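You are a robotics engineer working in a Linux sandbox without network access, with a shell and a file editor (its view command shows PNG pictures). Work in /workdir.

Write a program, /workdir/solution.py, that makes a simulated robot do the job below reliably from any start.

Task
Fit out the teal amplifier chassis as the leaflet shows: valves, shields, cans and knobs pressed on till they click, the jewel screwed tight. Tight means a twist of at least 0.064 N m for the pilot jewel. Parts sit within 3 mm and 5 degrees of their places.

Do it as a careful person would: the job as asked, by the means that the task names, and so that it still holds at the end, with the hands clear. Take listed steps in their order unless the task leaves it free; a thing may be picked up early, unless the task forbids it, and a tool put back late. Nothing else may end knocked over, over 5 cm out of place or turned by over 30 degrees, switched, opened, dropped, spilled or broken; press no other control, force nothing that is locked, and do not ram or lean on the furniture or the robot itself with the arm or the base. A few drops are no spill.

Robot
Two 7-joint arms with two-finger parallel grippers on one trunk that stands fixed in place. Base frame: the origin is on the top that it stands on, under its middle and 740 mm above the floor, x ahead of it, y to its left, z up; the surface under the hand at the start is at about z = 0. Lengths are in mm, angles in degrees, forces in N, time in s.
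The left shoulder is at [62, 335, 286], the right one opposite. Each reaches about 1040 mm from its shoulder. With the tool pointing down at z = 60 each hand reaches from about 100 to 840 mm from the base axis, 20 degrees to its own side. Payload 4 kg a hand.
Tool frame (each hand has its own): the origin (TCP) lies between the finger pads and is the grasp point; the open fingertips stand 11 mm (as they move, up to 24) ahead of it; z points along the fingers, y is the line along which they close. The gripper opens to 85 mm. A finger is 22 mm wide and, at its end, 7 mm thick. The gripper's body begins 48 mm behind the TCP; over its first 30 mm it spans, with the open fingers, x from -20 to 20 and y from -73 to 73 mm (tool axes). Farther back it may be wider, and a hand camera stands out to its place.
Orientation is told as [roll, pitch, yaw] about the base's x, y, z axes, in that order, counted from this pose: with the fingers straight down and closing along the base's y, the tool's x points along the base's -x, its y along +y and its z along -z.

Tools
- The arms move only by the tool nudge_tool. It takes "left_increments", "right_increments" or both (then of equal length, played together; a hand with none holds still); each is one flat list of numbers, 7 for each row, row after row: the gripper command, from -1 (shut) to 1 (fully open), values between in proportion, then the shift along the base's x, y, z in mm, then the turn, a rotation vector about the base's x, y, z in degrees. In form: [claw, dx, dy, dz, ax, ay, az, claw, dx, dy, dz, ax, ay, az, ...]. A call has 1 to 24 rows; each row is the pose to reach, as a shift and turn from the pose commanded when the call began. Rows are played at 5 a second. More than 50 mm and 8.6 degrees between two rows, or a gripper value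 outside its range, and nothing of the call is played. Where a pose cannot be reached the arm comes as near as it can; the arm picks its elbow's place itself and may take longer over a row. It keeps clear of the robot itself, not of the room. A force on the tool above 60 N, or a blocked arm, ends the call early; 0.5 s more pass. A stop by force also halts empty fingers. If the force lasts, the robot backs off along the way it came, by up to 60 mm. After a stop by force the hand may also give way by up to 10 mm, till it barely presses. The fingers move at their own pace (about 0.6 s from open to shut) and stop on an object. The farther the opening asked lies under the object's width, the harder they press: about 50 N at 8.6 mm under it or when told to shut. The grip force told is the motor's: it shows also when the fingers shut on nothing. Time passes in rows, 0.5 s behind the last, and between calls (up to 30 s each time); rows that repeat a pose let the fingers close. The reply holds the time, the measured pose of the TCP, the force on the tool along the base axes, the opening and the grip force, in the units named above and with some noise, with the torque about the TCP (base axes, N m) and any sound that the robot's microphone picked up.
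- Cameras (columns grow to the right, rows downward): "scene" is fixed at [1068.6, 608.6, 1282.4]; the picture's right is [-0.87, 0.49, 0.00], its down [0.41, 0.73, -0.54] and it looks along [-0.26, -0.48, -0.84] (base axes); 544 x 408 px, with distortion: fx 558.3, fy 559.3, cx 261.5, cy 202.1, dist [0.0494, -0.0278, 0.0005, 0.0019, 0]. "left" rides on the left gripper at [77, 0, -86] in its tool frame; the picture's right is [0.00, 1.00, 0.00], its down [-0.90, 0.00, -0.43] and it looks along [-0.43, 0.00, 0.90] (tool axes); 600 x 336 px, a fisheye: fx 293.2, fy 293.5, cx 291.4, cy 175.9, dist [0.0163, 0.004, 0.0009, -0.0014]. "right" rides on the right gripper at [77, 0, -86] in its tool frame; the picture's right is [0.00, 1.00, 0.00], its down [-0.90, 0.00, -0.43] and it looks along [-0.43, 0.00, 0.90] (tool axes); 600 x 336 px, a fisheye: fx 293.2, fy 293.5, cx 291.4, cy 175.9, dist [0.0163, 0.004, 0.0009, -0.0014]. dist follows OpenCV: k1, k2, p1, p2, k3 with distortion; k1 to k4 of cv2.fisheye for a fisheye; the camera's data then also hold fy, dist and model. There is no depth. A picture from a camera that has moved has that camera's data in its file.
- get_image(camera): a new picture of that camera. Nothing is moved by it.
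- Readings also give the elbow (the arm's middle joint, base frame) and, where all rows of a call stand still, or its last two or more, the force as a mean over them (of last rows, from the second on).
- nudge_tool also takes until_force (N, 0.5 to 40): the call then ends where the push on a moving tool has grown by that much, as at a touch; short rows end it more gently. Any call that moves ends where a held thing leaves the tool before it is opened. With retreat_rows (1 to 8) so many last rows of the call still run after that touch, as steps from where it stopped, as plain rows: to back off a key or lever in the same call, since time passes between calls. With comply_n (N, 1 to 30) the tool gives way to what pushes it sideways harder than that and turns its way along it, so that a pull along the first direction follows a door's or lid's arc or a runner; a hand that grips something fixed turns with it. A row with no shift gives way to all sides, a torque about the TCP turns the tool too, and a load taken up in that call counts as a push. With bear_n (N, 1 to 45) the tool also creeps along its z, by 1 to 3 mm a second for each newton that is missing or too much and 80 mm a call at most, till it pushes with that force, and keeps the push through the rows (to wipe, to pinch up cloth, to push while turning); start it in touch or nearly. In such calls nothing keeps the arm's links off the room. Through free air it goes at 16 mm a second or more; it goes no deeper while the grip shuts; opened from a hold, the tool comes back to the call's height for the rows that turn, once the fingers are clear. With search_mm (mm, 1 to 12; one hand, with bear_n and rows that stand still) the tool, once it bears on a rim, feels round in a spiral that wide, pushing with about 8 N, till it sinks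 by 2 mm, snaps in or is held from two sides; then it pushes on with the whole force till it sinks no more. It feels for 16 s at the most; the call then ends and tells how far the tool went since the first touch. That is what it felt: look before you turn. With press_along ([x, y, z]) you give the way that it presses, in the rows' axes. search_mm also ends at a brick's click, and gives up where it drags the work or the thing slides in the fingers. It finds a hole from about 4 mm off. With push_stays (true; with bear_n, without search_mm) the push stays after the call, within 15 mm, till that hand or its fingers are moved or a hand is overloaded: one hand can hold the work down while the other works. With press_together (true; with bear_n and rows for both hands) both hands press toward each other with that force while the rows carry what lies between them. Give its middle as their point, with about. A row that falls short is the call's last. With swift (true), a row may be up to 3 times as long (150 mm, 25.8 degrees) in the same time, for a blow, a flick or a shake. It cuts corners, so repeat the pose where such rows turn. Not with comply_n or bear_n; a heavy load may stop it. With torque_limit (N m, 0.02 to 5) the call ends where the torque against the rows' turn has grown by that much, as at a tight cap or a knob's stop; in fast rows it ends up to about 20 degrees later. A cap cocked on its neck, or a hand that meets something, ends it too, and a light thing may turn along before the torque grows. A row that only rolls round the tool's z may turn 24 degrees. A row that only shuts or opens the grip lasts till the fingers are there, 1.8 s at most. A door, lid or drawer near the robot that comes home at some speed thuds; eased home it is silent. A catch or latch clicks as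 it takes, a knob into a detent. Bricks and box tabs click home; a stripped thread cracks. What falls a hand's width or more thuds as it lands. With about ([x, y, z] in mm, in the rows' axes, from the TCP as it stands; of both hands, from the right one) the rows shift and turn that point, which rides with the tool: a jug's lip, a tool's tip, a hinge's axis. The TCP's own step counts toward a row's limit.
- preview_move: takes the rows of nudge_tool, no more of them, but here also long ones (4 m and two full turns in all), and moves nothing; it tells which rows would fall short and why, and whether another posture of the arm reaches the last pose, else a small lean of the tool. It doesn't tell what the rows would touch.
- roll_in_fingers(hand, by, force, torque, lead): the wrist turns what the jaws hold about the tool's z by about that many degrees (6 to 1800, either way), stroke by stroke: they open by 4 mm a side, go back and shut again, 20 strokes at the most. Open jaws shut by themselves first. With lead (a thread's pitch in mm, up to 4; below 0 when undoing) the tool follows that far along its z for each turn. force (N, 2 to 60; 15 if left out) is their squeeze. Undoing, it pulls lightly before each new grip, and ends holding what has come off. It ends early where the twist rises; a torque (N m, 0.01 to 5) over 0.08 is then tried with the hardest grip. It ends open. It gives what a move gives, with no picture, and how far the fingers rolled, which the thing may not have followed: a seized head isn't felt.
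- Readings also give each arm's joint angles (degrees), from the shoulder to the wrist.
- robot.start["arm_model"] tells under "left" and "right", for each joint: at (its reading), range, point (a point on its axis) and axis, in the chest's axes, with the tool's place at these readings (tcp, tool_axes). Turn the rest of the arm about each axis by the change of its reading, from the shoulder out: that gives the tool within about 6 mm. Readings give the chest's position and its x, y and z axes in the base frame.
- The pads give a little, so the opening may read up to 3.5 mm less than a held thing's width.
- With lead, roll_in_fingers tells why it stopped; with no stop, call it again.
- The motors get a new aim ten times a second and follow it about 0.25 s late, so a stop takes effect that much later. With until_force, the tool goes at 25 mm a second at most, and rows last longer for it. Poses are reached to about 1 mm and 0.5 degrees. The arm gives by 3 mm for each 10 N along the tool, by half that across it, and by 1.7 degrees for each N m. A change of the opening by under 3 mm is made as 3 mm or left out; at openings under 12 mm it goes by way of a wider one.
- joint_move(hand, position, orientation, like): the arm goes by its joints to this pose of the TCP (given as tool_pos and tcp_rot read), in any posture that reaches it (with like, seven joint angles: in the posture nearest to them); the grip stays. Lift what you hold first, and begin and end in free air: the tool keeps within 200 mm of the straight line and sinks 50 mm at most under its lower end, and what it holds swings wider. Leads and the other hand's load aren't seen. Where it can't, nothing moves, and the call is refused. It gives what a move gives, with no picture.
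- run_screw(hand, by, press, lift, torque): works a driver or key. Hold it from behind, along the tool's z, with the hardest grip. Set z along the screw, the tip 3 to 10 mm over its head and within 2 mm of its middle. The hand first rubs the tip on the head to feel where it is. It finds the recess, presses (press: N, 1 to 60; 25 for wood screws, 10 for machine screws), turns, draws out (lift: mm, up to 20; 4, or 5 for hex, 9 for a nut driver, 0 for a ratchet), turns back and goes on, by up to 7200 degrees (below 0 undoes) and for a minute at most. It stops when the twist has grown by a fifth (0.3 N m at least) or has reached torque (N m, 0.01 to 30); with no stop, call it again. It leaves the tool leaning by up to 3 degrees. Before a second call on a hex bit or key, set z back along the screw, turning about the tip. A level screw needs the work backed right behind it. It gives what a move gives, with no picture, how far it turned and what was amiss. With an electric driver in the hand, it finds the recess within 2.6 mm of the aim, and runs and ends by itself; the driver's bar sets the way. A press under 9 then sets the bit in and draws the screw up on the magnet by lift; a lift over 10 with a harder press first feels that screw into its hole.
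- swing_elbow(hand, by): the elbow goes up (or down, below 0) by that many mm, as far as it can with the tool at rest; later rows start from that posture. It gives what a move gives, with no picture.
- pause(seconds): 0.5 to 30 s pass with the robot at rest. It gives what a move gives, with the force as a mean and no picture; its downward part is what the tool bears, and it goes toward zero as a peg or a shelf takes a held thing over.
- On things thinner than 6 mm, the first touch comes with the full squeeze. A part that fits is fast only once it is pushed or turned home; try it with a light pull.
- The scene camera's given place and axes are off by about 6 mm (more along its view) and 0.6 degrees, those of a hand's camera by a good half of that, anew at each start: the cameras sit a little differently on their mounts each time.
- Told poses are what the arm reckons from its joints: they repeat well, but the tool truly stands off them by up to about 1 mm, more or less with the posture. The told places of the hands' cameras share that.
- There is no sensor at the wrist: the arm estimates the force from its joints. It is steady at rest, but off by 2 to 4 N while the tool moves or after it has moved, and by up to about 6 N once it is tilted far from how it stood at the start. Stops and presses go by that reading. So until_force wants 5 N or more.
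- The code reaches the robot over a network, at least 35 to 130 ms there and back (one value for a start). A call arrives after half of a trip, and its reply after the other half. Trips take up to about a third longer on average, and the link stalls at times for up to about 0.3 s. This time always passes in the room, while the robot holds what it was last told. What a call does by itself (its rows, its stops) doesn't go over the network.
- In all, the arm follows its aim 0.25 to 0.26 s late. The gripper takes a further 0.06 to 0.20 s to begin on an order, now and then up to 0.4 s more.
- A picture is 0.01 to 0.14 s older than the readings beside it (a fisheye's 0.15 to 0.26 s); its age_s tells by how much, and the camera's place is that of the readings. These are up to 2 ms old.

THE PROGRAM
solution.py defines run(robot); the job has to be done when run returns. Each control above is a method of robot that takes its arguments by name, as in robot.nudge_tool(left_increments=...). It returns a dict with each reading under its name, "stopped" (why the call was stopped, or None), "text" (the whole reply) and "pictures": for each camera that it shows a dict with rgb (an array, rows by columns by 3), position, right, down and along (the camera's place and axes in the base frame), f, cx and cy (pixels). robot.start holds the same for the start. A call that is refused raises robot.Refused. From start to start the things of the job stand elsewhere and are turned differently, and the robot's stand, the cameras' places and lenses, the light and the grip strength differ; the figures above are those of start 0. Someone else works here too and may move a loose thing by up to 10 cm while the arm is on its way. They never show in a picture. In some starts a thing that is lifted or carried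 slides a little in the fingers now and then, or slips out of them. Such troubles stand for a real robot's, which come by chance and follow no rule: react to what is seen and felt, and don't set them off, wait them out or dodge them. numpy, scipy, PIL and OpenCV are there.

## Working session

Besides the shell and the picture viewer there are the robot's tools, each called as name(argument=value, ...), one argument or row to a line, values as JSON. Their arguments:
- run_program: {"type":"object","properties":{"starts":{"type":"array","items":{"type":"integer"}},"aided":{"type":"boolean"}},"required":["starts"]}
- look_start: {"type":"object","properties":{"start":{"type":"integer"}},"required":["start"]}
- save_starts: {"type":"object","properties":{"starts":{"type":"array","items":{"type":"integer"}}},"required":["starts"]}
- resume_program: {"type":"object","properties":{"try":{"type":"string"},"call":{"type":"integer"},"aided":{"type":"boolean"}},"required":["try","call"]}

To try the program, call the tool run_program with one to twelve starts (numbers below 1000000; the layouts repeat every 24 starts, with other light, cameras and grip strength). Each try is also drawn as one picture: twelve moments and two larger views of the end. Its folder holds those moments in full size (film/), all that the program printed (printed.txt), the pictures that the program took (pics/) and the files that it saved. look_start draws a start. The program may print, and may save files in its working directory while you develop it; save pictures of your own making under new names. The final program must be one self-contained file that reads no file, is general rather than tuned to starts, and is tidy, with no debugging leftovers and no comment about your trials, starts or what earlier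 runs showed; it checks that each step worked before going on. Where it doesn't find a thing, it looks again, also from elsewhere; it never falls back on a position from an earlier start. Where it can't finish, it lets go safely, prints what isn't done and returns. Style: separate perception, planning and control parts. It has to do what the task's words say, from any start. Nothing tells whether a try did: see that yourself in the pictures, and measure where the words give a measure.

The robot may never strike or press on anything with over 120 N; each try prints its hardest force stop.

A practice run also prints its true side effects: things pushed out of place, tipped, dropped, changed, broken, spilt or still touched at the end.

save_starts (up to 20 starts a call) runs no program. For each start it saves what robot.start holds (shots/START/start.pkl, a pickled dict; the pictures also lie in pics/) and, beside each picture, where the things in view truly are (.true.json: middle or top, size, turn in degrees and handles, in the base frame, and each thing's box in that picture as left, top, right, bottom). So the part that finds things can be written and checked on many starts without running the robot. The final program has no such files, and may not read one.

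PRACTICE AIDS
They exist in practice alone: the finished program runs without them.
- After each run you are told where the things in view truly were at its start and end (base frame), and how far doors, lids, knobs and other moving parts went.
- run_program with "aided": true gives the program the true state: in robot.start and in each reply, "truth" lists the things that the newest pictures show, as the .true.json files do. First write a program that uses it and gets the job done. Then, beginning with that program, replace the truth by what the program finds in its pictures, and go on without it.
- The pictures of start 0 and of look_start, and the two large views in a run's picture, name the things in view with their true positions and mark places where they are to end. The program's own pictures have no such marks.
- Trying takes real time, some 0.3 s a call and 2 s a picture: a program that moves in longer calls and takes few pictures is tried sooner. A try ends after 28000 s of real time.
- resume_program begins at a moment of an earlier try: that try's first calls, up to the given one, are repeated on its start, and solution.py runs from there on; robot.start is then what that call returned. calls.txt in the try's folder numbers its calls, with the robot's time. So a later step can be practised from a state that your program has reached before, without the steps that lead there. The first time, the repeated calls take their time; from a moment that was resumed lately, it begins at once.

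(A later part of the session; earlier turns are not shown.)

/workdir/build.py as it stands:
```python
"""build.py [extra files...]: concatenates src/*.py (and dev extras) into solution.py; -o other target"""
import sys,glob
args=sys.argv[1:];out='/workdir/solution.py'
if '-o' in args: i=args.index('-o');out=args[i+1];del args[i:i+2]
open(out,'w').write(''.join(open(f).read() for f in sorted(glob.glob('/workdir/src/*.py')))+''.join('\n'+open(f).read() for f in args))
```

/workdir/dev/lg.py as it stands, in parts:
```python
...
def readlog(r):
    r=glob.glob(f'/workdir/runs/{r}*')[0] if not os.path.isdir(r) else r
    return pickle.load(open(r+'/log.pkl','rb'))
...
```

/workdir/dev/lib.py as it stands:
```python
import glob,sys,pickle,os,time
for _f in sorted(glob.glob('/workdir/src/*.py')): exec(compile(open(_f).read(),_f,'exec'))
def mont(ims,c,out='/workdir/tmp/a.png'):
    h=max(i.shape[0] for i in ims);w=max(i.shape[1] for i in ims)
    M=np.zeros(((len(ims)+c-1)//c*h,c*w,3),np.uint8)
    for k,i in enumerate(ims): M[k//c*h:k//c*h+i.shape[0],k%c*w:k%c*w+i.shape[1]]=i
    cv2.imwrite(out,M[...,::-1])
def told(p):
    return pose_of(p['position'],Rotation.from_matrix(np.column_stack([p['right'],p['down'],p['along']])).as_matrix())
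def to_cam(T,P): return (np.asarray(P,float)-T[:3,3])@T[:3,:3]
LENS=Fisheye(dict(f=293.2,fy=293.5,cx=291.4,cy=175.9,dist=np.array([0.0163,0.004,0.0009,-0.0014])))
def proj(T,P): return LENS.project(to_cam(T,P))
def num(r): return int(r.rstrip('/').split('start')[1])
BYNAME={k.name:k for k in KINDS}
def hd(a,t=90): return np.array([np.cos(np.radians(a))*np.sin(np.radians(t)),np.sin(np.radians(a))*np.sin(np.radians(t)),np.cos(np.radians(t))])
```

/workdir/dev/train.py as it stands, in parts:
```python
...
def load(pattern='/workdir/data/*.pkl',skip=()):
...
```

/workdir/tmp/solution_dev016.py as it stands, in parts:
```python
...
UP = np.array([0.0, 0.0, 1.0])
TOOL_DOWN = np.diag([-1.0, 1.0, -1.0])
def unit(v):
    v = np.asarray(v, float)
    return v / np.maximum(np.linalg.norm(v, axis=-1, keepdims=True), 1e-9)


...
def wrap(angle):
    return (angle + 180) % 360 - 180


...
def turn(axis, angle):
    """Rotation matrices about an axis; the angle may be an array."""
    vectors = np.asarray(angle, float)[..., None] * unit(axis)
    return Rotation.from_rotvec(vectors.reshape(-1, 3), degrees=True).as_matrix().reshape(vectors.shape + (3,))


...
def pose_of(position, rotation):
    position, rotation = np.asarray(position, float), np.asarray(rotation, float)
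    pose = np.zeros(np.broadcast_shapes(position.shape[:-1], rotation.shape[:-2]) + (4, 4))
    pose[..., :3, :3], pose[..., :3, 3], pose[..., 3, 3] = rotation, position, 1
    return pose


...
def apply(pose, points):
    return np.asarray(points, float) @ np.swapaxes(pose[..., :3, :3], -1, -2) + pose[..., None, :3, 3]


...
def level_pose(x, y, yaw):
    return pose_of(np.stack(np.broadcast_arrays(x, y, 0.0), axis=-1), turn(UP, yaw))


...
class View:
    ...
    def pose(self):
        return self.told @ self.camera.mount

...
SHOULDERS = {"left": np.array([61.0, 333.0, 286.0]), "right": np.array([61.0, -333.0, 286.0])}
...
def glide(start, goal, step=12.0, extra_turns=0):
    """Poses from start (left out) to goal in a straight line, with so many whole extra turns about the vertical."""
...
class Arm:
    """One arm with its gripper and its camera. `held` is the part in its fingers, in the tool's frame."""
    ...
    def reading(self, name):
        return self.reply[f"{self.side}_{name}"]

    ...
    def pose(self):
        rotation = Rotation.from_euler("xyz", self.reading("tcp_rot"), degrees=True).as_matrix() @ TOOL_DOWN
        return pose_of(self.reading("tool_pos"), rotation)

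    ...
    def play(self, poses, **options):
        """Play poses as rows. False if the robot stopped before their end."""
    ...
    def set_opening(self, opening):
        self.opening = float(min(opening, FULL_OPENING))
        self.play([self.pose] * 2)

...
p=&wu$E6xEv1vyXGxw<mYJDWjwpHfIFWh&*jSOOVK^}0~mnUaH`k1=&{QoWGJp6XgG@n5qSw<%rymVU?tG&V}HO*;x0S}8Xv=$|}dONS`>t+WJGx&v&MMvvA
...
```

resume_program(
  try="016_start0",
  call=562,
)

```text
start 0: the program ran to its end; ended at 1225 s after 24 calls; force stops 0; side effects: va jewel0 is still touched; picture: runs/020_start0/film.png
truly, at the start (base frame, mm): valve amplifier chassis middle [580.0, 24.0, 62.0], turned 13.0 degrees; small valve middle [463.0, 369.0, 10.0], turned 87.0 degrees; small valve middle [671.0, 194.0, 22.0], turned 172.0 degrees; small valve middle [679.0, 272.0, 22.0], turned 97.0 degrees; valve shield middle [618.0, 274.0, 25.0], turned 146.0 degrees; valve shield middle [624.0, 328.0, 25.0], turned -59.0 degrees; valve shield middle [450.0, -268.0, 25.0], turned 153.0 degrees; power valve middle [510.0, -462.0, 18.0], turned 136.0 degrees; power valve middle [539.0, 382.0, 18.0], turned 92.0 degrees; rectifier valve middle [614.0, -441.0, 16.0], turned -83.0 degrees; capacitor can middle [567.0, -335.0, 28.0], turned -75.0 degrees; capacitor can middle [689.0, -451.0, 16.0], turned -179.0 degrees; control knob middle [749.0, -433.0, 16.0], turned -127.0 degrees; control knob middle [727.0, -292.0, 22.0], turned -12.0 degrees; control knob middle [497.0, 266.0, 22.0], turned 31.0 degrees; control knob middle [691.0, 371.0, 12.0], turned -179.0 degrees
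truly, at the end (base frame, mm): valve amplifier chassis middle [581.0, 24.0, 62.0], turned 13.0 degrees; small valve middle [701.0, 54.0, 86.0], turned -102.0 degrees; small valve middle [598.0, -57.0, 67.0], turned 47.0 degrees; valve shield middle [580.0, 26.0, 88.0], turned 51.0 degrees; valve shield middle [701.0, 54.0, 88.0], turned 125.0 degrees; valve shield middle [640.0, 40.0, 88.0], turned -73.0 degrees; power valve middle [643.0, 107.0, 105.0], turned -98.0 degrees; power valve middle [578.0, 91.0, 105.0], turned 17.0 degrees; rectifier valve middle [511.0, 75.0, 98.0], turned 94.0 degrees; capacitor can middle [511.0, 3.0, 88.0], turned -107.0 degrees; capacitor can middle [445.0, -12.0, 88.0], turned -79.0 degrees; control knob middle [749.0, -433.0, 16.0], turned -125.0 degrees; control knob middle [727.0, -292.0, 22.0], turned -12.0 degrees; control knob middle [498.0, 266.0, 22.0], turned 31.0 degrees; control knob middle [691.0, 371.0, 12.0], turned -179.0 degrees; pilot jewel middle [460.0, -73.0, 73.0], turned -153.0 degrees
grip [458.4, -72.0, 90.4] y150 F[2.0, 1.0, 2.0] T[-0.15, 0.16, 0.13] w22.4 g19.6
0 [459.5, -72.5, 89.9] y60 F[0.0, -1.0, 6.0] T[0.17, -0.13, 0.05] w21.2 g19.2
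1 [458.8, -71.9, 88.0] y146 F[1.0, -0.0, 1.0] T[-0.15, 0.08, 0.02] w21.2 g18.8 STOP
stopped in row 2 (right hand): the torque grew by the amount asked; the commanded pose is now the measured one
y140 T0.0 y134 T-0.03 y128 T0.02 y122 T0.06 y116 T0.09 y110 T-0.06 y104 T-0.16 y98 T0.03 y92 T0.14 y86 T0.16 y80 T-0.08 y74 T-0.07 y68 T0.15 y62 T0.15 y56 T0.01 y50 T0.05 [460.0, -72.0, 87.7] y50 F[4.0, 1.0, 1.0] T[0.06, 0.14, 0.05] w21.2 g19.1
```

```bash
cd /workdir; cat > tmp/x3.py <<'EOF'
def run(robot):
    side='right';a=Arm(robot,side);a.opening=0;R=lambda v,n=1:np.round(v,n).tolist()
    def nud(rows,**k): a.reply=robot.nudge_tool(**{side+'_increments':[float(v) for r in rows for v in r]},**k)
    g=lambda w:2*w/85-1
    def st(): return f"t{a.reply['time']:.0f} {R(a.pose[:3,3])} y{a.reading('tcp_rot')[2]:.0f} F{R(a.reading('force'),0)} w{a.reading('width')} "+str([l[:75] for l in a.reply['text'].splitlines() if not l.startswith(('right_','left_','chest','time','right j'))])
    def back(to):
        nud([[g(31),0,0,0,0,0,0]]*2);d=wrap(to-a.reading('tcp_rot')[2]);n=int(abs(d)//20+1);nud([[g(31),0,0,0,0,0,d*(k+1)/n] for k in range(n)]+[[g(31),0,0,0,0,0,d]])
    for by in (20,40,60,80,80,80,80,80,80,80,80,80,80,80,80,80,80,80):
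        a.reply=robot.roll_in_fingers(hand=side,by=by,force=15,torque=0.08,lead=1.25);print(by,st())
        if a.reply['stopped']: break
        back(105)
EOF
python3 build.py tmp/x3.py
```

```text
(no output)
```

resume_program(
  try="016_start0",
  call=562,
)

```text
start 0: the program ran to its end; ended at 1316 s after 31 calls; force stops 0; side effects: va jewel0 is still touched; picture: runs/021_start0/film.png
truly, at the start (base frame, mm): valve amplifier chassis middle [580.0, 24.0, 62.0], turned 13.0 degrees; small valve middle [463.0, 369.0, 10.0], turned 87.0 degrees; small valve middle [671.0, 194.0, 22.0], turned 172.0 degrees; small valve middle [679.0, 272.0, 22.0], turned 97.0 degrees; valve shield middle [618.0, 274.0, 25.0], turned 146.0 degrees; valve shield middle [624.0, 328.0, 25.0], turned -59.0 degrees; valve shield middle [450.0, -268.0, 25.0], turned 153.0 degrees; power valve middle [510.0, -462.0, 18.0], turned 136.0 degrees; power valve middle [539.0, 382.0, 18.0], turned 92.0 degrees; rectifier valve middle [614.0, -441.0, 16.0], turned -83.0 degrees; capacitor can middle [567.0, -335.0, 28.0], turned -75.0 degrees; capacitor can middle [689.0, -451.0, 16.0], turned -179.0 degrees; control knob middle [749.0, -433.0, 16.0], turned -127.0 degrees; control knob middle [727.0, -292.0, 22.0], turned -12.0 degrees; control knob middle [497.0, 266.0, 22.0], turned 31.0 degrees; control knob middle [691.0, 371.0, 12.0], turned -179.0 degrees
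truly, at the end (base frame, mm): valve amplifier chassis middle [581.0, 24.0, 62.0], turned 13.0 degrees; small valve middle [598.0, -57.0, 67.0], turned 47.0 degrees; valve shield middle [580.0, 26.0, 88.0], turned 51.0 degrees; valve shield middle [701.0, 55.0, 88.0], turned 125.0 degrees; valve shield middle [640.0, 40.0, 88.0], turned -73.0 degrees; power valve middle [643.0, 107.0, 105.0], turned -98.0 degrees; power valve middle [578.0, 92.0, 105.0], turned 17.0 degrees; rectifier valve middle [511.0, 75.0, 98.0], turned 94.0 degrees; capacitor can middle [511.0, 4.0, 88.0], turned -107.0 degrees; capacitor can middle [445.0, -12.0, 88.0], turned -79.0 degrees; control knob middle [749.0, -433.0, 16.0], turned -124.0 degrees; control knob middle [727.0, -292.0, 22.0], turned -12.0 degrees; control knob middle [498.0, 266.0, 22.0], turned 31.0 degrees; control knob middle [691.0, 371.0, 12.0], turned -179.0 degrees; pilot jewel middle [460.0, -72.0, 72.0], turned 36.0 degrees; amplifier board middle [590.0, -40.0, 12.0], turned 90.0 degrees
20 t1199 [458.2, -71.8, 89.7] y85 F[0.0, -1.0, 1.0] w34.0 ['fingers rolled: 20.0', 'strokes: 1']
40 t1207 [459.8, -71.3, 89.5] y65 F[0.0, -2.0, 1.0] w34.4 ['fingers rolled: 40.0', 'strokes: 1']
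60 t1216 [459.9, -71.8, 89.1] y45 F[0.0, -2.0, 1.0] w34.8 ['fingers rolled: 60.0', 'strokes: 1']
80 t1226 [461.3, -75.1, 89.4] y25 F[3.0, -5.0, 1.0] w31.6 ['fingers rolled: 80.0', 'strokes: 2']
80 t1236 [461.3, -76.3, 88.4] y25 F[1.0, -7.0, 1.0] w33.6 ['fingers rolled: 80.0', 'strokes: 2']
80 t1246 [460.8, -76.4, 88.3] y25 F[3.0, -6.0, -0.0] w34.0 ['fingers rolled: 80.0', 'strokes: 2']
80 t1256 [461.0, -75.9, 88.3] y25 F[2.0, -5.0, 1.0] w34.0 ['fingers rolled: 80.0', 'strokes: 2']
80 t1266 [461.1, -75.2, 88.4] y24 F[3.0, -5.0, 1.0] w32.0 ['fingers rolled: 80.0', 'strokes: 2']
80 t1276 [460.8, -76.1, 88.7] y25 F[2.0, -7.0, 2.0] w33.2 ['fingers rolled: 80.0', 'strokes: 2']
80 t1286 [460.8, -76.6, 87.5] y25 F[2.0, -7.0, 1.0] w34.0 ['fingers rolled: 80.0', 'strokes: 2']
80 t1316 [442.1, -86.3, 81.8] y31 F[-2.0, -1.0, 1.0] w0.0 ['fingers rolled: 60.0', 'strokes: 2', 'stopped: the grip shut on nothing']
```

```bash
cd /workdir; cat > tmp/x3.py <<'EOF'
def run(robot):
    side='right';a=Arm(robot,side);R=lambda v,n=1:np.round(v,n).tolist()
    LEAN,BY=eval(open('/workdir/tmp/x2.cfg').read())
    def st(): return f"t{a.reply['time']:.0f} {R(a.pose[:3,3])} y{a.reading('tcp_rot')[2]:.0f} F{R(a.reading('force'),0)} w{a.reading('width')} "+str([l[:95] for l in a.reply['text'].splitlines() if not l.startswith(('right_','left_','chest','time','right j'))])
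    P=a.pose;mid=np.array([459.3,-71.9,90.-19])
    def pose(roll,sunk):
        Rm=turn(UP,103)@turn([0,1,0],LEAN)@TOOL_DOWN@turn(UP,roll);return pose_of(mid-UP*sunk-Rm[:,2]*19,Rm)
    total=0;stops=0;out=''
    for i in range(45):
        a.set_opening(32);a.play([*glide(a.pose,pose(-BY/2,total/360*1.25))[::-3][::-1],pose(-BY/2,total/360*1.25)])
        a.reply=robot.roll_in_fingers(hand=side,by=BY,force=15,torque=0.08,lead=1.25)
        d=float([l for l in a.reply['text'].splitlines() if 'rolled' in l][0].split()[-1]);total+=d
        if i<2 or a.reply['stopped'] or d!=BY: print(total,st())
        if a.reply['stopped']: stops+=1
        if stops>3: break
    print(a.reply['text'][-600:]);print([k for k in a.reply if not k.startswith(('left','right'))])
EOF
python3 build.py tmp/x3.py; echo "(0,90)" > tmp/x2.cfg
```

```text
(no output)
```

resume_program(
  try="016_start0",
  call=562,
)

```text
start 0: the program ran to its end; ended at 1383 s after 45 calls; force stops 0; side effects: none; picture: runs/022_start0/film.png
truly, at the start (base frame, mm): valve amplifier chassis middle [580.0, 24.0, 62.0], turned 13.0 degrees; small valve middle [463.0, 369.0, 10.0], turned 87.0 degrees; small valve middle [671.0, 194.0, 22.0], turned 172.0 degrees; small valve middle [679.0, 272.0, 22.0], turned 97.0 degrees; valve shield middle [618.0, 274.0, 25.0], turned 146.0 degrees; valve shield middle [624.0, 328.0, 25.0], turned -59.0 degrees; valve shield middle [450.0, -268.0, 25.0], turned 153.0 degrees; power valve middle [510.0, -462.0, 18.0], turned 136.0 degrees; power valve middle [539.0, 382.0, 18.0], turned 92.0 degrees; rectifier valve middle [614.0, -441.0, 16.0], turned -83.0 degrees; capacitor can middle [567.0, -335.0, 28.0], turned -75.0 degrees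; capacitor can middle [689.0, -451.0, 16.0], turned -179.0 degrees; control knob middle [749.0, -433.0, 16.0], turned -127.0 degrees; control knob middle [727.0, -292.0, 22.0], turned -12.0 degrees; control knob middle [497.0, 266.0, 22.0], turned 31.0 degrees; control knob middle [691.0, 371.0, 12.0], turned -179.0 degrees
truly, at the end (base frame, mm): valve amplifier chassis middle [581.0, 24.0, 62.0], turned 13.0 degrees; small valve middle [598.0, -57.0, 67.0], turned 47.0 degrees; valve shield middle [580.0, 26.0, 88.0], turned 51.0 degrees; valve shield middle [701.0, 55.0, 88.0], turned 125.0 degrees; valve shield middle [640.0, 40.0, 88.0], turned -73.0 degrees; power valve middle [643.0, 107.0, 105.0], turned -98.0 degrees; power valve middle [578.0, 91.0, 105.0], turned 17.0 degrees; rectifier valve middle [511.0, 75.0, 98.0], turned 94.0 degrees; capacitor can middle [512.0, 3.0, 88.0], turned -107.0 degrees; capacitor can middle [445.0, -12.0, 88.0], turned -79.0 degrees; control knob middle [749.0, -433.0, 16.0], turned -124.0 degrees; control knob middle [727.0, -292.0, 22.0], turned -12.0 degrees; control knob middle [498.0, 266.0, 22.0], turned 31.0 degrees; control knob middle [691.0, 371.0, 12.0], turned -179.0 degrees; pilot jewel middle [460.0, -73.0, 71.0], turned 31.0 degrees; amplifier board middle [590.0, -40.0, 12.0], turned 90.0 degrees
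90.0 t1205 [460.0, -72.1, 90.2] y58 F[0.0, -1.0, 1.0] w34.0 ['fingers rolled: 90.0', 'strokes: 2']
180.0 t1217 [460.1, -71.6, 89.8] y58 F[-1.0, -0.0, 1.0] w33.6 ['fingers rolled: 90.0', 'strokes: 2']
1053.0 t1342 [459.8, -72.3, 86.4] y58 F[1.0, -0.0, 0.0] w32.4 ['fingers rolled: 63.0', 'strokes: 3', 'stopped: the twist at the wrist rose to the torque asked for']
1054.0 t1357 [459.4, -72.2, 86.1] y145 F[-0.0, -0.0, 1.0] w32.4 ['fingers rolled: 1.0', 'strokes: 2', 'stopped: the twist at the wrist rose to the torque asked for']
1056.0 t1371 [458.9, -72.1, 86.1] y147 F[0.0, -1.0, 1.0] w32.4 ['fingers rolled: 2.0', 'strokes: 2', 'stopped: the twist at the wrist rose to the torque asked for']
1058.0 t1383 [459.0, -72.2, 86.1] y146 F[-0.0, -1.0, 2.0] w32.4 ['fingers rolled: 2.0', 'strokes: 2', 'stopped: the twist at the wrist rose to the torque asked for']
int angles: [-24.8, 23.5, 6.6, 76.1, -2.9, 80.5, 31.3]
left_elbow: [211.0, 405.9, 671.0]
right_tool_pos: [459.0, -72.2, 86.1]
right_tcp_rot: [-0.2, 0.0, 146.4]
right_force: [-0.5, -1.0, 1.8]
right_mean force: [-0.51, -1.05, 1.84]
right_ft_torque: [-0.2, -0.06, 0.06]
right_width: 32.4
right_gripper_force: 0.0
right_joint angles: [39.9, 37.3, 11.0, 98.8, -9.6, 44.5, -57.8]
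right_elbow: [260.0, -170.0, 620.1]
chest position: [0.1, -0.1, 285.6]
chest axes: [[1.0, 0.0, 0.0], [0.0, 1.0, 0.0], [0.0, 0.0, 1.0]]
fingers rolled: 2.0
strokes: 2
stopped: the twist at the wrist rose to the torque asked for
['stopped', 'text', 'time', 'chest position', 'chest axes', 'fingers rolled', 'strokes', 'pictures']
```

```bash
cd /workdir; python3 - <<'EOF'
s=open('tmp/x3.py').read()
s=s.replace("torque=0.08,","torque=[.08,.08,.1,.1,.12,.15,.2,.25,.3,.4][stops],").replace("stops>3","stops>9").replace("range(45)","range(60)").split("    print(a.reply['text'][-600:])")[0]
open('tmp/x3.py','w').write(s)
EOF
python3 build.py tmp/x3.py; echo "(-17,40)" > tmp/x2.cfg
```

```text
(no output)
```

resume_program(
  try="016_start0",
  call=562,
)

```text
start 0: the program ran to its end; ended at 1559 s after 90 calls; force stops 0; side effects: none; picture: runs/023_start0/film.png
truly, at the start (base frame, mm): valve amplifier chassis middle [580.0, 24.0, 62.0], turned 13.0 degrees; small valve middle [463.0, 369.0, 10.0], turned 87.0 degrees; small valve middle [671.0, 194.0, 22.0], turned 172.0 degrees; small valve middle [679.0, 272.0, 22.0], turned 97.0 degrees; valve shield middle [618.0, 274.0, 25.0], turned 146.0 degrees; valve shield middle [624.0, 328.0, 25.0], turned -59.0 degrees; valve shield middle [450.0, -268.0, 25.0], turned 153.0 degrees; power valve middle [510.0, -462.0, 18.0], turned 136.0 degrees; power valve middle [539.0, 382.0, 18.0], turned 92.0 degrees; rectifier valve middle [614.0, -441.0, 16.0], turned -83.0 degrees; capacitor can middle [567.0, -335.0, 28.0], turned -75.0 degrees; capacitor can middle [689.0, -451.0, 16.0], turned -179.0 degrees; control knob middle [749.0, -433.0, 16.0], turned -127.0 degrees; control knob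 middle [727.0, -292.0, 22.0], turned -12.0 degrees; control knob middle [497.0, 266.0, 22.0], turned 31.0 degrees; control knob middle [691.0, 371.0, 12.0], turned -179.0 degrees
truly, at the end (base frame, mm): valve amplifier chassis middle [581.0, 24.0, 62.0], turned 13.0 degrees; small valve middle [598.0, -58.0, 67.0], turned 47.0 degrees; valve shield middle [580.0, 26.0, 88.0], turned 51.0 degrees; valve shield middle [701.0, 55.0, 88.0], turned 125.0 degrees; valve shield middle [640.0, 40.0, 88.0], turned -73.0 degrees; power valve middle [643.0, 107.0, 105.0], turned -98.0 degrees; power valve middle [577.0, 91.0, 105.0], turned 17.0 degrees; rectifier valve middle [511.0, 75.0, 98.0], turned 94.0 degrees; capacitor can middle [511.0, 3.0, 88.0], turned -107.0 degrees; capacitor can middle [445.0, -12.0, 88.0], turned -79.0 degrees; control knob middle [749.0, -433.0, 15.0], turned -124.0 degrees; control knob middle [727.0, -292.0, 22.0], turned -12.0 degrees; control knob middle [498.0, 266.0, 22.0], turned 31.0 degrees; control knob middle [691.0, 371.0, 12.0], turned -179.0 degrees; pilot jewel middle [460.0, -73.0, 71.0], turned 27.0 degrees; amplifier board middle [590.0, -40.0, 12.0], turned 90.0 degrees
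11.0 t1209 [460.5, -77.4, 89.8] y108 F[-1.0, -2.0, 0.0] w34.4 ['fingers rolled: 11.0', 'strokes: 2', 'stopped: the twist at the wrist rose to the torque asked for']
22.0 t1222 [460.4, -77.6, 89.3] y106 F[1.0, -1.0, 2.0] w33.2 ['fingers rolled: 11.0', 'strokes: 2', 'stopped: the twist at the wrist rose to the torque asked for']
34.0 t1237 [460.7, -77.8, 89.7] y100 F[-1.0, -0.0, -0.0] w34.4 ['fingers rolled: 12.0', 'strokes: 2', 'stopped: the twist at the wrist rose to the torque asked for']
45.0 t1251 [460.8, -77.6, 89.4] y103 F[-0.0, -0.0, 1.0] w33.2 ['fingers rolled: 11.0', 'strokes: 2', 'stopped: the twist at the wrist rose to the torque asked for']
67.0 t1265 [460.3, -77.1, 88.9] y98 F[-0.0, -1.0, 2.0] w35.6 ['fingers rolled: 22.0', 'strokes: 2', 'stopped: the twist at the wrist rose to the torque asked for']
88.0 t1280 [460.2, -77.3, 89.5] y92 F[1.0, -1.0, 1.0] w33.2 ['fingers rolled: 21.0', 'strokes: 2', 'stopped: the twist at the wrist rose to the torque asked for']
235.0 t1344 [460.7, -77.5, 87.9] y90 F[-1.0, -2.0, 1.0] w33.2 ['fingers rolled: 27.0', 'strokes: 2', 'stopped: the twist at the wrist rose to the torque asked for']
896.0 t1512 [460.7, -77.0, 86.4] y96 F[-1.0, -1.0, 0.0] w33.2 ['fingers rolled: 21.0', 'strokes: 2', 'stopped: the twist at the wrist rose to the torque asked for']
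917.0 t1528 [460.6, -77.1, 86.5] y95 F[0.0, -2.0, -0.0] w35.2 ['fingers rolled: 21.0', 'strokes: 2', 'stopped: the twist at the wrist rose to the torque asked for']
979.0 t1559 [460.5, -76.8, 85.9] y92 F[0.0, -3.0, 1.0] w35.6 ['fingers rolled: 22.0', 'strokes: 2', 'stopped: the twist at the wrist rose to the torque asked for']
```

```bash
cd /workdir; sed -i 's/\[.08,.08,.1,.1,.12,.15,.2,.25,.3,.4\]/[.08,.1,.12,.15,.2,.25,.3,.4,.5,.7]/' tmp/x3.py; python3 build.py tmp/x3.py; echo "(0,90)" > tmp/x2.cfg; cat > tmp/t7.py <<'EOF'
import sys;sys.path.insert(0,'/workdir/dev')
from lib import *
exec(open('/workdir/tmp/t3.py').read().split('if __name__')[0]) if 0 else None
import json
out=[]
for s in range(24):
    f=glob.glob(f'/workdir/shots/{s}/pics/*scene*.true.json')+glob.glob(f'/workdir/shots/{s}/*scene*.true.json')
    if not f: continue
    T=json.load(open(f[0]));T=T if isinstance(T,list) else T.get('things',T)
    c=[t for t in T if 'chassis' in t['name']][0];C=level_pose(*c['centre'][:2],c['yaw']);p=apply(C,[(-140,-66,70)])[0]
    res=[]
    for side,S in SHOULDERS.items():
        d=unit((p-S)*(1-UP))
        for lean in range(0,40):
            z=d*np.sin(np.radians(lean))-UP*np.cos(np.radians(lean))
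            if np.linalg.norm(p-z*(19+309.5)-S)<730: break
        res.append(lean)
    out.append((s,np.round(p[:2]).astype(int).tolist(),c['yaw'],res))
print(out)
EOF
python3 tmp/t7.py
```

```text
[(0, [458, -72], 13.0, [0, 0]), (1, [705, -36], 180.0, [4, 0]), (2, [829, 140], 178.0, [13, 33]), (3, [741, 59], -161.0, [3, 11]), (4, [477, 100], -65.0, [0, 0]), (5, [531, 129], -88.0, [0, 0]), (6, [681, -130], 90.0, [10, 0]), (7, [681, -80], 90.0, [5, 0]), (8, [681, -130], 90.0, [10, 0]), (9, [557, -47], 1.0, [0, 0]), (10, [453, -47], -1.0, [0, 0]), (11, [681, -130], 90.0, [10, 0]), (12, [631, -180], 90.0, [8, 0]), (13, [490, 133], -99.0, [0, 0]), (14, [633, -166], 79.0, [7, 0]), (15, [602, 142], -91.0, [0, 0]), (16, [797, 149], -168.0, [7, 28]), (17, [423, -5], -4.0, [0, 0]), (18, [681, -130], 90.0, [10, 0]), (19, [789, 79], 175.0, [9, 21]), (20, [484, 83], -96.0, [0, 0]), (21, [681, -180], 90.0, [15, 0]), (22, [671, -221], 86.0, [18, 0]), (23, [630, -128], 66.0, [2, 0])]
```

resume_program(
  try="016_start0",
  call=562,
)

```text
start 0: the program ran to its end; ended at 1488 s after 66 calls; force stops 0; side effects: none; picture: runs/024_start0/film.png
truly, at the start (base frame, mm): valve amplifier chassis middle [580.0, 24.0, 62.0], turned 13.0 degrees; small valve middle [463.0, 369.0, 10.0], turned 87.0 degrees; small valve middle [671.0, 194.0, 22.0], turned 172.0 degrees; small valve middle [679.0, 272.0, 22.0], turned 97.0 degrees; valve shield middle [618.0, 274.0, 25.0], turned 146.0 degrees; valve shield middle [624.0, 328.0, 25.0], turned -59.0 degrees; valve shield middle [450.0, -268.0, 25.0], turned 153.0 degrees; power valve middle [510.0, -462.0, 18.0], turned 136.0 degrees; power valve middle [539.0, 382.0, 18.0], turned 92.0 degrees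; rectifier valve middle [614.0, -441.0, 16.0], turned -83.0 degrees; capacitor can middle [567.0, -335.0, 28.0], turned -75.0 degrees; capacitor can middle [689.0, -451.0, 16.0], turned -179.0 degrees; control knob middle [749.0, -433.0, 16.0], turned -127.0 degrees; control knob middle [727.0, -292.0, 22.0], turned -12.0 degrees; control knob middle [497.0, 266.0, 22.0], turned 31.0 degrees; control knob middle [691.0, 371.0, 12.0], turned -179.0 degrees
truly, at the end (base frame, mm): valve amplifier chassis middle [581.0, 24.0, 62.0], turned 13.0 degrees; small valve middle [598.0, -57.0, 67.0], turned 47.0 degrees; valve shield middle [580.0, 26.0, 88.0], turned 51.0 degrees; valve shield middle [701.0, 55.0, 88.0], turned 125.0 degrees; valve shield middle [640.0, 40.0, 88.0], turned -73.0 degrees; power valve middle [643.0, 107.0, 105.0], turned -98.0 degrees; power valve middle [577.0, 91.0, 105.0], turned 17.0 degrees; rectifier valve middle [511.0, 75.0, 98.0], turned 94.0 degrees; capacitor can middle [512.0, 3.0, 88.0], turned -107.0 degrees; capacitor can middle [445.0, -12.0, 88.0], turned -79.0 degrees; control knob middle [749.0, -433.0, 15.0], turned -124.0 degrees; control knob middle [727.0, -292.0, 22.0], turned -12.0 degrees; control knob middle [498.0, 266.0, 22.0], turned 31.0 degrees; control knob middle [691.0, 371.0, 12.0], turned -179.0 degrees; pilot jewel middle [460.0, -73.0, 71.0], turned 27.0 degrees; amplifier board middle [590.0, -40.0, 12.0], turned 90.0 degrees
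90.0 t1205 [460.0, -72.1, 90.2] y58 F[0.0, -1.0, 1.0] w34.0 ['fingers rolled: 90.0', 'strokes: 2']
180.0 t1217 [460.1, -71.6, 89.8] y58 F[-1.0, -0.0, 1.0] w33.6 ['fingers rolled: 90.0', 'strokes: 2']
1053.0 t1342 [459.8, -72.3, 86.4] y58 F[1.0, -0.0, 0.0] w32.4 ['fingers rolled: 63.0', 'strokes: 3', 'stopped: the twist at the wrist rose to the torque asked for']
1054.0 t1357 [459.4, -72.2, 86.1] y142 F[-0.0, -1.0, 1.0] w32.4 ['fingers rolled: 1.0', 'strokes: 2', 'stopped: the twist at the wrist rose to the torque asked for']
1056.0 t1371 [458.8, -71.6, 85.9] y138 F[-1.0, -0.0, 2.0] w33.2 ['fingers rolled: 2.0', 'strokes: 2', 'stopped: the twist at the wrist rose to the torque asked for']
1058.0 t1384 [459.4, -72.0, 86.8] y139 F[1.0, -2.0, 2.0] w33.2 ['fingers rolled: 2.0', 'strokes: 2', 'stopped: the twist at the wrist rose to the torque asked for']
1060.0 t1398 [459.5, -72.1, 86.5] y137 F[2.0, 0.0, 3.0] w33.6 ['fingers rolled: 2.0', 'strokes: 2', 'stopped: the twist at the wrist rose to the torque asked for']
1062.0 t1411 [459.4, -72.1, 86.1] y137 F[0.0, -1.0, 0.0] w33.2 ['fingers rolled: 2.0', 'strokes: 2', 'stopped: the twist at the wrist rose to the torque asked for']
1064.0 t1425 [459.4, -72.2, 86.5] y137 F[-1.0, -2.0, 1.0] w33.2 ['fingers rolled: 2.0', 'strokes: 2', 'stopped: the twist at the wrist rose to the torque asked for']
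1066.0 t1438 [459.1, -71.9, 86.2] y137 F[0.0, 0.0, -0.0] w33.2 ['fingers rolled: 2.0', 'strokes: 2', 'stopped: the twist at the wrist rose to the torque asked for']
1077.0 t1452 [459.2, -71.9, 85.9] y136 F[1.0, -1.0, 1.0] w33.6 ['fingers rolled: 11.0', 'strokes: 2', 'stopped: the twist at the wrist rose to the torque asked for']
1219.0 t1488 [459.6, -72.3, 85.5] y90 F[1.0, -0.0, 1.0] w33.6 ['fingers rolled: 52.0', 'strokes: 2', 'stopped: the twist at the wrist rose to the torque asked for']
```

```bash
cd /workdir/dev; python3 lg.py 016 199 205 | cut -c1-300; cat pv.py | head -30; python3 pv.py 016 202 206
```

```text
199 r PIC inspect>look
200 r travel t456 [667.4, 270.0, 84.8] [0, 45, -173] rows 13 miss [-0.2, 0.2, 0.0] 0.3 model [696, -47, 47, 75] J [60, 72, 15, 40, 30, 43, -69] F [-1, -1, 2] w 51.2  
201 r pick t457 [667.4, 270.0, 84.8] [0, 45, -173] rows 2 miss [0.0, 0.0, 0.0] 0.0 model [695, -47, 47, 75] J [60, 72, 15, 40, 30, 43, -69] F [-1, -1, 2] w 41.2  
202 r PIC pick
203 r pick t460 [668.3, 274.7, 53.9] [0, 46, -173] rows 12 miss [0.7, 4.9, 14.1] 0.7 model [696, -49, 45, 79] J [60, 75, 16, 38, 30, 41, -72] F [-1, 0, 3] w 41.2 {'until_force': 8.0} stopped in row 12 (right hand): the force on the tool changed by as much as was asked; the commanded pose now lies on
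204 r recover t461 [668.3, 274.2, 53.5] [0, 46, -173] rows 2 miss [0.0, -0.5, -0.4] 0.0 model [698, -49, 45, 78] J [60, 75, 16, 39, 30, 41, -72] F [0, 1, 0] w 49.2  
205 r recover t463 [668.8, 274.9, 98.7] [0, 46, -173] rows 4 miss [0.5, 0.7, 0.2] 0.1 model [698, -46, 48, 74] J [60, 72, 15, 38, 29, 44, -68] F [1, 0, 0] w 49.2  
"""pv.py run n n n ...: montage of recorded pictures with the net's outlines"""
from lg import *
from label import PAL
def view_of(e,dist):
    return View(dict(e['pic'],rgb=rgb_of(e)),Camera(e['mount']),e['width'],dist)
def dist_of(e):
    s=e['stack'];return 135 if 'check_held' in s else 180 if s.endswith('pick') else 385 if 'survey' in s else 195
if __name__=='__main__':
    D=readlog(sys.argv[1]);ims=[]
    for n in sys.argv[2:]:
        raw=n.endswith('r');e=[e for e in D['log'] if 'pic' in e and e['n']<=int(n.rstrip('r'))][-1];im=rgb_of(e).copy()
        if not raw:
            v=view_of(e,dist_of(e));c=cv2.resize(v.chance,(600,336)).argmax(-1).astype('u1');ed=(c!=cv2.erode(c,np.ones((3,3))))&(c>0);im[ed]=PAL[c[ed]]
        cv2.putText(im,f"{e['n']} {e['stack']}",(3,12),0,.45,(255,255,0),1);ims.append(im)
    mont(ims,2)
```

View /workdir/tmp/a.png

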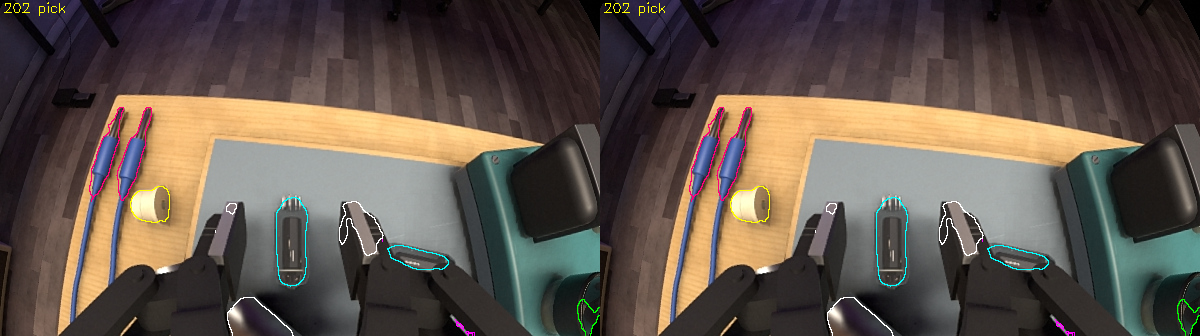

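```bash
cd /workdir/dev; cat > ../tmp/t8.py <<'EOF'
import sys;sys.path.insert(0,'/workdir/dev')
from lg import *
D=readlog('016')
for e in D['log'][195:210]:
    print(e['n'],e['name'],e['r']['time'] if 'time' in e['r'] else '',[(t['centre'],t['yaw']) for t in e['r'].get('truth',[]) if t['name']=='small valve'],len(e['r'].get('truth',[])))
print(D['log'][201]['r']['truth'][:3])
EOF
python3 ../tmp/t8.py; cat mkdata.py label.py calib.py lib.py
```

```text
196 nudge_tool 447.2 [([463.0, 369.0, 10.0], 87.0), ([672.0, 194.0, 22.0], 172.0), ([679.0, 272.0, 22.0], 97.0)] 16
197 get_image  [([463.0, 369.0, 10.0], 87.0), ([672.0, 194.0, 22.0], 172.0), ([679.0, 272.0, 22.0], 97.0)] 16
198 nudge_tool 450.2 [([463.0, 369.0, 10.0], 87.0), ([672.0, 194.0, 22.0], 172.0), ([679.0, 272.0, 22.0], 97.0)] 16
199 get_image  [([463.0, 369.0, 10.0], 87.0), ([672.0, 194.0, 22.0], 172.0), ([679.0, 272.0, 22.0], 97.0)] 16
200 nudge_tool 455.6 [([463.0, 369.0, 10.0], 87.0), ([672.0, 194.0, 22.0], 172.0), ([679.0, 272.0, 22.0], 97.0)] 16
201 nudge_tool 456.7 [([463.0, 369.0, 10.0], 87.0), ([672.0, 194.0, 22.0], 172.0), ([679.0, 272.0, 22.0], 97.0)] 16
202 get_image  [([463.0, 369.0, 10.0], 87.0), ([672.0, 194.0, 22.0], 172.0), ([679.0, 272.0, 22.0], 97.0)] 16
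203 nudge_tool 460.1 [([463.0, 369.0, 10.0], 87.0), ([672.0, 194.0, 22.0], 172.0), ([673.0, 247.0, 22.0], -105.0)] 16
204 nudge_tool 461.3 [([463.0, 369.0, 10.0], 87.0), ([672.0, 194.0, 22.0], 172.0), ([670.0, 238.0, 22.0], 76.0)] 16
205 nudge_tool 462.8 [([463.0, 369.0, 10.0], 87.0), ([672.0, 194.0, 22.0], 172.0), ([671.0, 238.0, 22.0], 76.0)] 16
206 nudge_tool 466.2 [([463.0, 369.0, 10.0], 87.0), ([672.0, 194.0, 22.0], 172.0), ([671.0, 238.0, 22.0], 76.0)] 16
207 get_image  [([463.0, 369.0, 10.0], 87.0), ([672.0, 194.0, 22.0], 172.0), ([671.0, 238.0, 22.0], 76.0)] 16
208 nudge_tool 469.2 [([463.0, 369.0, 10.0], 87.0), ([672.0, 194.0, 22.0], 172.0), ([671.0, 238.0, 22.0], 76.0)] 16
209 get_image  [([463.0, 369.0, 10.0], 87.0), ([672.0, 194.0, 22.0], 172.0), ([671.0, 238.0, 22.0], 76.0)] 16
210 nudge_tool 472.2 [([463.0, 369.0, 10.0], 87.0), ([672.0, 194.0, 22.0], 172.0), ([671.0, 238.0, 22.0], 76.0)] 16
[{'name': 'valve amplifier chassis', 'centre': [580.0, 24.0, 62.0], 'size': [370.0, 200.0, 100.0], 'yaw': 13.0, 'tilt': 0, 'foot_top_z': [12.0, 112.0]}, {'name': 'small valve', 'centre': [463.0, 369.0, 10.0], 'size': [20.0, 20.0, 55.0], 'yaw': 87.0, 'tilt': 90, 'foot_top_z': [-2.0, 22.0]}, {'name': 'small valve', 'centre': [672.0, 194.0, 22.0], 'size': [20.0, 20.0, 55.0], 'yaw': 172.0, 'tilt': 91, 'foot_top_z': [8.0, 36.0]}]
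"""labelled pictures of collection runs -> data/<run>.pkl"""
from label import *
shift=pickle.load(open('/workdir/tmp/matshift.pkl','rb'));leaf=pickle.load(open('/workdir/tmp/leaflet.pkl','rb'))
def pack(rgb,ids,table):
    return (cv2.imencode('.jpg',rgb[...,::-1],[cv2.IMWRITE_JPEG_QUALITY,97,cv2.IMWRITE_JPEG_SAMPLING_FACTOR,cv2.IMWRITE_JPEG_SAMPLING_FACTOR_444])[1],cv2.imencode('.png',ids)[1],table)
def unpack(s): return cv2.imdecode(s[0],1)[...,::-1],cv2.imdecode(s[1],0),s[2]
if __name__=='__main__':
    S=pickle.load(open('/workdir/tmp/scenes.pkl','rb'));os.makedirs('/workdir/data',exist_ok=True)
    for r in sys.argv[1:]:
        n=num(r)%24;sh=pickle.load(open(r+'/shots.pkl','rb'));c=pickle.load(open(r+'/cal.pkl','rb'));mat=np.add((640,10),shift[n])
        B=[Body(BYNAME[k],np.array(p,float),a) for k,p,a,_ in S[n]];un=[b for b,s in zip(B,S[n]) if not s[3]];B+=fixed_bodies(c['chassis'],mat);out=[]
        for i,s in enumerate(sh):
            M=c['mount'][s['side']];T=c['poses'][i] if 'poses' in c else told(s)@M
            out.append(pack(s['rgb'],*render(T,s['rgb'],B,c['chassis'],mat,leaf[n],finger_mask(LENS,M,s['width'],(336,600)),un)))
        pickle.dump(out,open(f'/workdir/data/{os.path.basename(r)}.pkl','wb'))
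"""renders id maps for pictures from a scene of Bodies"""
from lib import *
RAYS=LENS.rays(np.stack(np.meshgrid(np.arange(600.),np.arange(336.)),-1))
LEAF,CLOTH=len(KINDS)+1,len(KINDS)+2
CLOTHP=pickle.load(open('/workdir/tmp/cloth.pkl','rb'))
SOCKET_WALL={BIG_SOCKET:Kind('w',(((0,16.5),(11.9,16.5)),)),SMALL_SOCKET:Kind('w',(((0,11.2),(7.9,11.2)),))}
def cast(body,d):
    """depth of rays d from the origin on a body given in the camera frame"""
    a=body.axis;o=-body.at(0);oh=o@a;dh=d@a;op=o-oh*a;dp=d-dh[:,None]*a
    A0=dot(dp,dp);B0=dp@op;C0=op@op;best=np.full(len(d),np.inf)
    with np.errstate(all='ignore'):
        for piece in body.kind.pieces:
            for h,r in(piece[0],piece[-1]):
                t=(h-oh)/dh;ok=(t>0)&(A0*t*t+2*B0*t+C0<r*r);best=np.where(ok&(t<best),t,best)
            for (h0,r0),(h1,r1) in zip(piece,piece[1:]):
                k=(r1-r0)/(h1-h0);R=r0+k*(oh-h0);A=A0-(k*dh)**2;B=B0-R*k*dh;C=C0-R*R;s=np.sqrt(B*B-A*C)
                for t in((-B-s)/A,(-B+s)/A):
                    h=oh+t*dh;ok=(t>0)&(h>=h0)&(h<=h1);best=np.where(ok&(t<best),t,best)
    return best
def cast_box(pose,half,d):
    o=-pose[:3,3]@pose[:3,:3];e=(d@pose[:3,:3]).astype('f4')
    with np.errstate(all='ignore'):
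        a=(np.float32(-np.array(half)-o))/e;b=np.float32(np.array(half)-o)/e
    lo=np.minimum(a,b).max(-1);hi=np.maximum(a,b).min(-1);return np.where((lo<hi)&(lo>0),lo,np.inf)
def fixed_bodies(chassis,mat):
    B=[m.moved(chassis) for m in MOUNTS.values()]
    for x in(-115,-40):
        for y in(-335,-260,260,335): B.append(standing(BIG_RING if y<0 or (x,y)==(-115,260) else SMALL_RING,[mat[0]+x,mat[1]+y,12]))
    for x,ys in((481,(474,446,409,381)),(821,(480,452)),(820,(-432,-460))):
        B+=[Body(LEAD_PLUG,np.array([x-39.5+mat[0]-640,y+mat[1]-10,7.3]),np.array([1.,0,0])) for y in ys]
    return B
def local_frame(d):
    return Rotation.from_rotvec(unit(np.cross(UP,d))*np.arccos(d[2])).as_matrix()
def render(T,rgb,bodies,chassis,mat,leaf,fingers,unsure=()):
    inv=np.linalg.inv(T);ids=np.zeros((336,600),'u1');depth=np.full((336,600),np.inf)
    for m,h in list(CHASSIS_BOXES[:1])+[(m,(h[0],11,h[2])) for m,h in CHASSIS_BOXES[1:]]+[((m[0],m[1],m[2]-1),(h[0]-5,21,h[2]-5)) for m,h in CHASSIS_BOXES[1:]]:
        depth=np.minimum(depth,cast_box(inv@chassis@pose_of(m,np.eye(3)),h,RAYS))
    depth=np.minimum(depth,cast_box(inv@pose_of([*mat,5.5],np.eye(3)),(158,379,6),RAYS))
    table=[[0]*8,[LEAF]+[0]*7,[CLOTH]+[0]*7]
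    L=inv@pose_of([leaf[0],leaf[1],0],turn(UP,leaf[2])@turn([0,1,0],-28))@pose_of([0,0,148.5],np.eye(3))
    t=cast_box(L,(.5,211,148.5),RAYS);m=t<depth;depth[m]=t[m];ids[m]=1
    q=to_cam(T,CLOTHP+[mat[0]-640,mat[1]-10,0]);q=q[unit(q)[:,2]>.2]
    if len(q)>50:
        hull=np.zeros((336,600),'u1');cv2.fillConvexPoly(hull,cv2.convexHull(LENS.project(q).astype('i4')),1)
        dc=np.linalg.norm(q,axis=1).min()+30;k=int(293*22/dc)*2+1;K=cv2.getStructuringElement(2,(k,k))
        f=cv2.blur(rgb,(3,3)).astype('f4')+4;o=cv2.morphologyEx(((f[...,0]>1.7*f[...,1])&(f[...,0]>2.1*f[...,2])).astype('u1'),cv2.MORPH_CLOSE,np.ones((5,5)))
        big=cv2.dilate(hull,K)>0;m=big&((cv2.erode(hull,K)>0)|(o>0))&(dc<depth)
        ids[big&(ids==0)&((f.mean(-1)<45)|(cv2.dilate(m.astype('u1'),np.ones((5,5)))>0)|(hull>0))]=255;ids[m]=2;depth[m&(hull>0)]=dc+40
    walls=[Body(SOCKET_WALL[b.kind],b.centre-UP*(SOCKET_WALL[b.kind].length/2+.1)) for b in bodies if b.kind in SOCKET_WALL]
    for b0 in walls+list(bodies):
        b=b0.moved(inv);dist=np.linalg.norm(b.centre);d=b.centre/dist;R=np.hypot(b.kind.length/2,b.kind.radius)
        if d[2]<.1 or dist<R: continue
        c=LENS.project(b.centre);w=np.arcsin(R/dist)*293*1.35+2
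        x0,x1,y0,y1=int(max(c[0]-w,0)),int(min(c[0]+w+1,600)),int(max(c[1]-w,0)),int(min(c[1]+w+1,336))
        if x0>=x1 or y0>=y1: continue
        t=cast(b,RAYS[y0:y1,x0:x1].reshape(-1,3)).reshape(y1-y0,x1-x0);m=t<depth[y0:y1,x0:x1]
        if not m.any(): continue
        depth[y0:y1,x0:x1][m]=t[m]
        if b.kind.name=='w': ids[y0:y1,x0:x1][m]=0;continue
        if b0 in unsure: continue
        ids[y0:y1,x0:x1][m]=len(table);table.append([KINDS.index(b.kind)+1,*c,*(b.axis@local_frame(d)),dist,m.sum()])
    for b in unsure:
        q=to_cam(T,b.centre)
        if unit(q)[2]>.1: cv2.circle(ids,tuple(LENS.project(q).astype(int).tolist()),int(293*(np.hypot(b.kind.length/2,b.kind.radius)+5)/np.linalg.norm(q)),255,-1)
    ids[fingers]=255
    return ids,np.array(table,'f4')
PAL=np.array([[0,0,0],[255,0,0],[255,0,255],[0,255,255],[255,255,255],[0,80,255],[255,255,0],[255,120,120],[0,255,0],[150,255,0],[255,160,0],[200,0,255],[0,200,120],[120,120,255],[255,0,120],[120,200,255],[255,200,200]],'u1')
def show(rgb,ids,table,s=1):
    im=cv2.resize(rgb,None,fx=s,fy=s,interpolation=cv2.INTER_CUBIC);I=cv2.resize(ids,None,fx=s,fy=s,interpolation=cv2.INTER_NEAREST_EXACT)
    e=(I!=cv2.erode(I,np.ones((3,3))))&(I>0);cls=np.zeros(256,int);cls[:len(table)]=table[:,0]
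    im[e]=np.where((I[e]==255)[:,None],128,PAL[cls[I[e]]]);return im
"""camera mounts + chassis pose of a collection run from the socket rings -> run/cal.pkl"""
from lib import *
from scipy.ndimage import map_coordinates,gaussian_filter
S=np.array([[*xy,*((69,16.6,10) if m.kind is BIG_SOCKET else (65,11.3,6.45))] for xy,m in MOUNTS.items() if m.kind in(BIG_SOCKET,SMALL_SOCKET)],float)
th=np.linspace(0,2*np.pi,32,endpoint=False);U=np.stack([np.cos(th),np.sin(th),0*th],-1)
def free(uv): return (uv[...,0]>25)&(uv[...,0]<575)&(uv[...,1]>20)&(uv[...,1]<190)
def calib(shots,S=S,fitS=False):
    ch=shots[0]['truth'][0];c0=np.array([*ch['centre'][:2],ch['yaw']])
    T0=[told(s) for s in shots];G=[gaussian_filter(s['rgb'][...,0].astype(float),.5) for s in shots]
    def state(x):
        M={'left':small_pose(x[:6]),'right':small_pose(x[6:12])}
        return [t@M[s['side']] for t,s in zip(T0,shots)],pose_of([c0[0]+x[12],c0[1]+x[13],0],turn(UP,c0[2]+x[14]))
    prior=lambda x:np.r_[x[:3]/8,x[3:6]/.8,x[6:9]/8,x[9:12]/.8,x[12:15]*1.]
    x=np.zeros(15);T,C=state(x);obs=[]
    sh=np.stack(np.meshgrid(np.arange(-16,17),np.arange(-16,17)),-1).reshape(-1,2)
    for i in range(len(shots)):
        for j,s in enumerate(S):
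            c=apply(C,[s[:3]])[0];v=T[i][:3,3]-c
            if not free(proj(T[i],c)) or unit(v)[2]<.6 or np.linalg.norm(v)>330: continue
            def m(r):
                q=proj(T[i],c+U*r)[None]+sh[:,None];return map_coordinates(G[i],[q[...,1],q[...,0]],order=1)
            sc=np.minimum(m((s[3]+s[4])/2)-m(s[3]+2.5),m((s[3]+s[4])/2)-m(s[4]-2.5)).mean(1)
            if sc.max()>45: obs.append((i,j,proj(T[i],c)+sh[sc.argmax()]))
    def res(x):
        T,C=state(x);return np.r_[np.concatenate([proj(T[i],apply(C,[S[j,:3]])[0])-q for i,j,q in obs]),prior(x)]
    r=least_squares(res,x,loss='cauchy',f_scale=1.5);x=r.x
    good=[(i,j) for k,(i,j,q) in enumerate(obs) if np.hypot(*r.fun[2*k:2*k+2])<4]
    for rng in (3,2,1.5):
        T,C=state(x);ob=[]
        for i,j in good:
            s=S[j];c=apply(C,[s[:3]])[0]
            for k,sg in((3,-1),(4,1)):
                a=proj(T[i],c+U*s[k]);n=unit(proj(T[i],c+U*(s[k]+.1))-a);t=np.arange(-rng,rng+.01,.1);q=a[:,None]+n[:,None]*t[None,:,None]
                x0,y0=np.maximum(q.min((0,1)).astype(int)-5,0);x1,y1=q.max((0,1)).astype(int)+6
                g=np.gradient(map_coordinates(G[i][y0:y1,x0:x1],[q[...,1]-y0,q[...,0]-x0],order=3),axis=1)*sg
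                m=g.argmax(1);ok=(g.max(1)>1.5)&(m>0)&(m<len(t)-1)&(a[:,1]>2)
                ob.append(np.column_stack([np.tile([i,j,k],(ok.sum(),1)),U[ok],q[np.arange(len(m)),m][ok],n[ok]]))
        ob=np.vstack(ob);I,J,K=ob[:,:3].T.astype(int)
        def res(x):
            T,C=state(x);T=np.array(T)[I];P=apply(C,S[:,:3])[J]+ob[:,3:6]*(S[J,K]+x[15+(shots_right[I]*2+K-3)])[:,None]
            q=np.einsum('ni,nij->nj',P-T[:,:3,3],T[:,:3,:3])
            return np.r_[dot(LENS.project(q)-ob[:,6:8],ob[:,8:10]),prior(x)]
        shots_right=np.array([s['side']=='right' for s in shots]).astype(int)
        r=least_squares(res,np.r_[x,np.zeros(19-len(x))],loss='soft_l1',f_scale=.4);x=r.x
    T,C=state(x)
    return dict(mount={'left':small_pose(x[:6]),'right':small_pose(x[6:12])},chassis=C,x=x,med=np.median(abs(r.fun)),n=[sum(shots[i]['side']==s for i,j in good) for s in('left','right')],ob=ob,res=r.fun[:len(ob)])
if __name__=='__main__':
    np.set_printoptions(suppress=True,linewidth=200,precision=1)
    for r in sorted(sys.argv[1:],key=num):
        c=calib(pickle.load(open(r+'/shots.pkl','rb')));pickle.dump(c,open(r+'/cal.pkl','wb'))
        print(num(r),c['n'],round(c['med'],2),c['x'],flush=True)
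import glob,sys,pickle,os,time
for _f in sorted(glob.glob('/workdir/src/*.py')): exec(compile(open(_f).read(),_f,'exec'))
def mont(ims,c,out='/workdir/tmp/a.png'):
    h=max(i.shape[0] for i in ims);w=max(i.shape[1] for i in ims)
    M=np.zeros(((len(ims)+c-1)//c*h,c*w,3),np.uint8)
    for k,i in enumerate(ims): M[k//c*h:k//c*h+i.shape[0],k%c*w:k%c*w+i.shape[1]]=i
    cv2.imwrite(out,M[...,::-1])
def told(p):
    return pose_of(p['position'],Rotation.from_matrix(np.column_stack([p['right'],p['down'],p['along']])).as_matrix())
def to_cam(T,P): return (np.asarray(P,float)-T[:3,3])@T[:3,:3]
LENS=Fisheye(dict(f=293.2,fy=293.5,cx=291.4,cy=175.9,dist=np.array([0.0163,0.004,0.0009,-0.0014])))
def proj(T,P): return LENS.project(to_cam(T,P))
def num(r): return int(r.rstrip('/').split('start')[1])
BYNAME={k.name:k for k in KINDS}
def hd(a,t=90): return np.array([np.cos(np.radians(a))*np.sin(np.radians(t)),np.sin(np.radians(a))*np.sin(np.radians(t)),np.cos(np.radians(t))])
```

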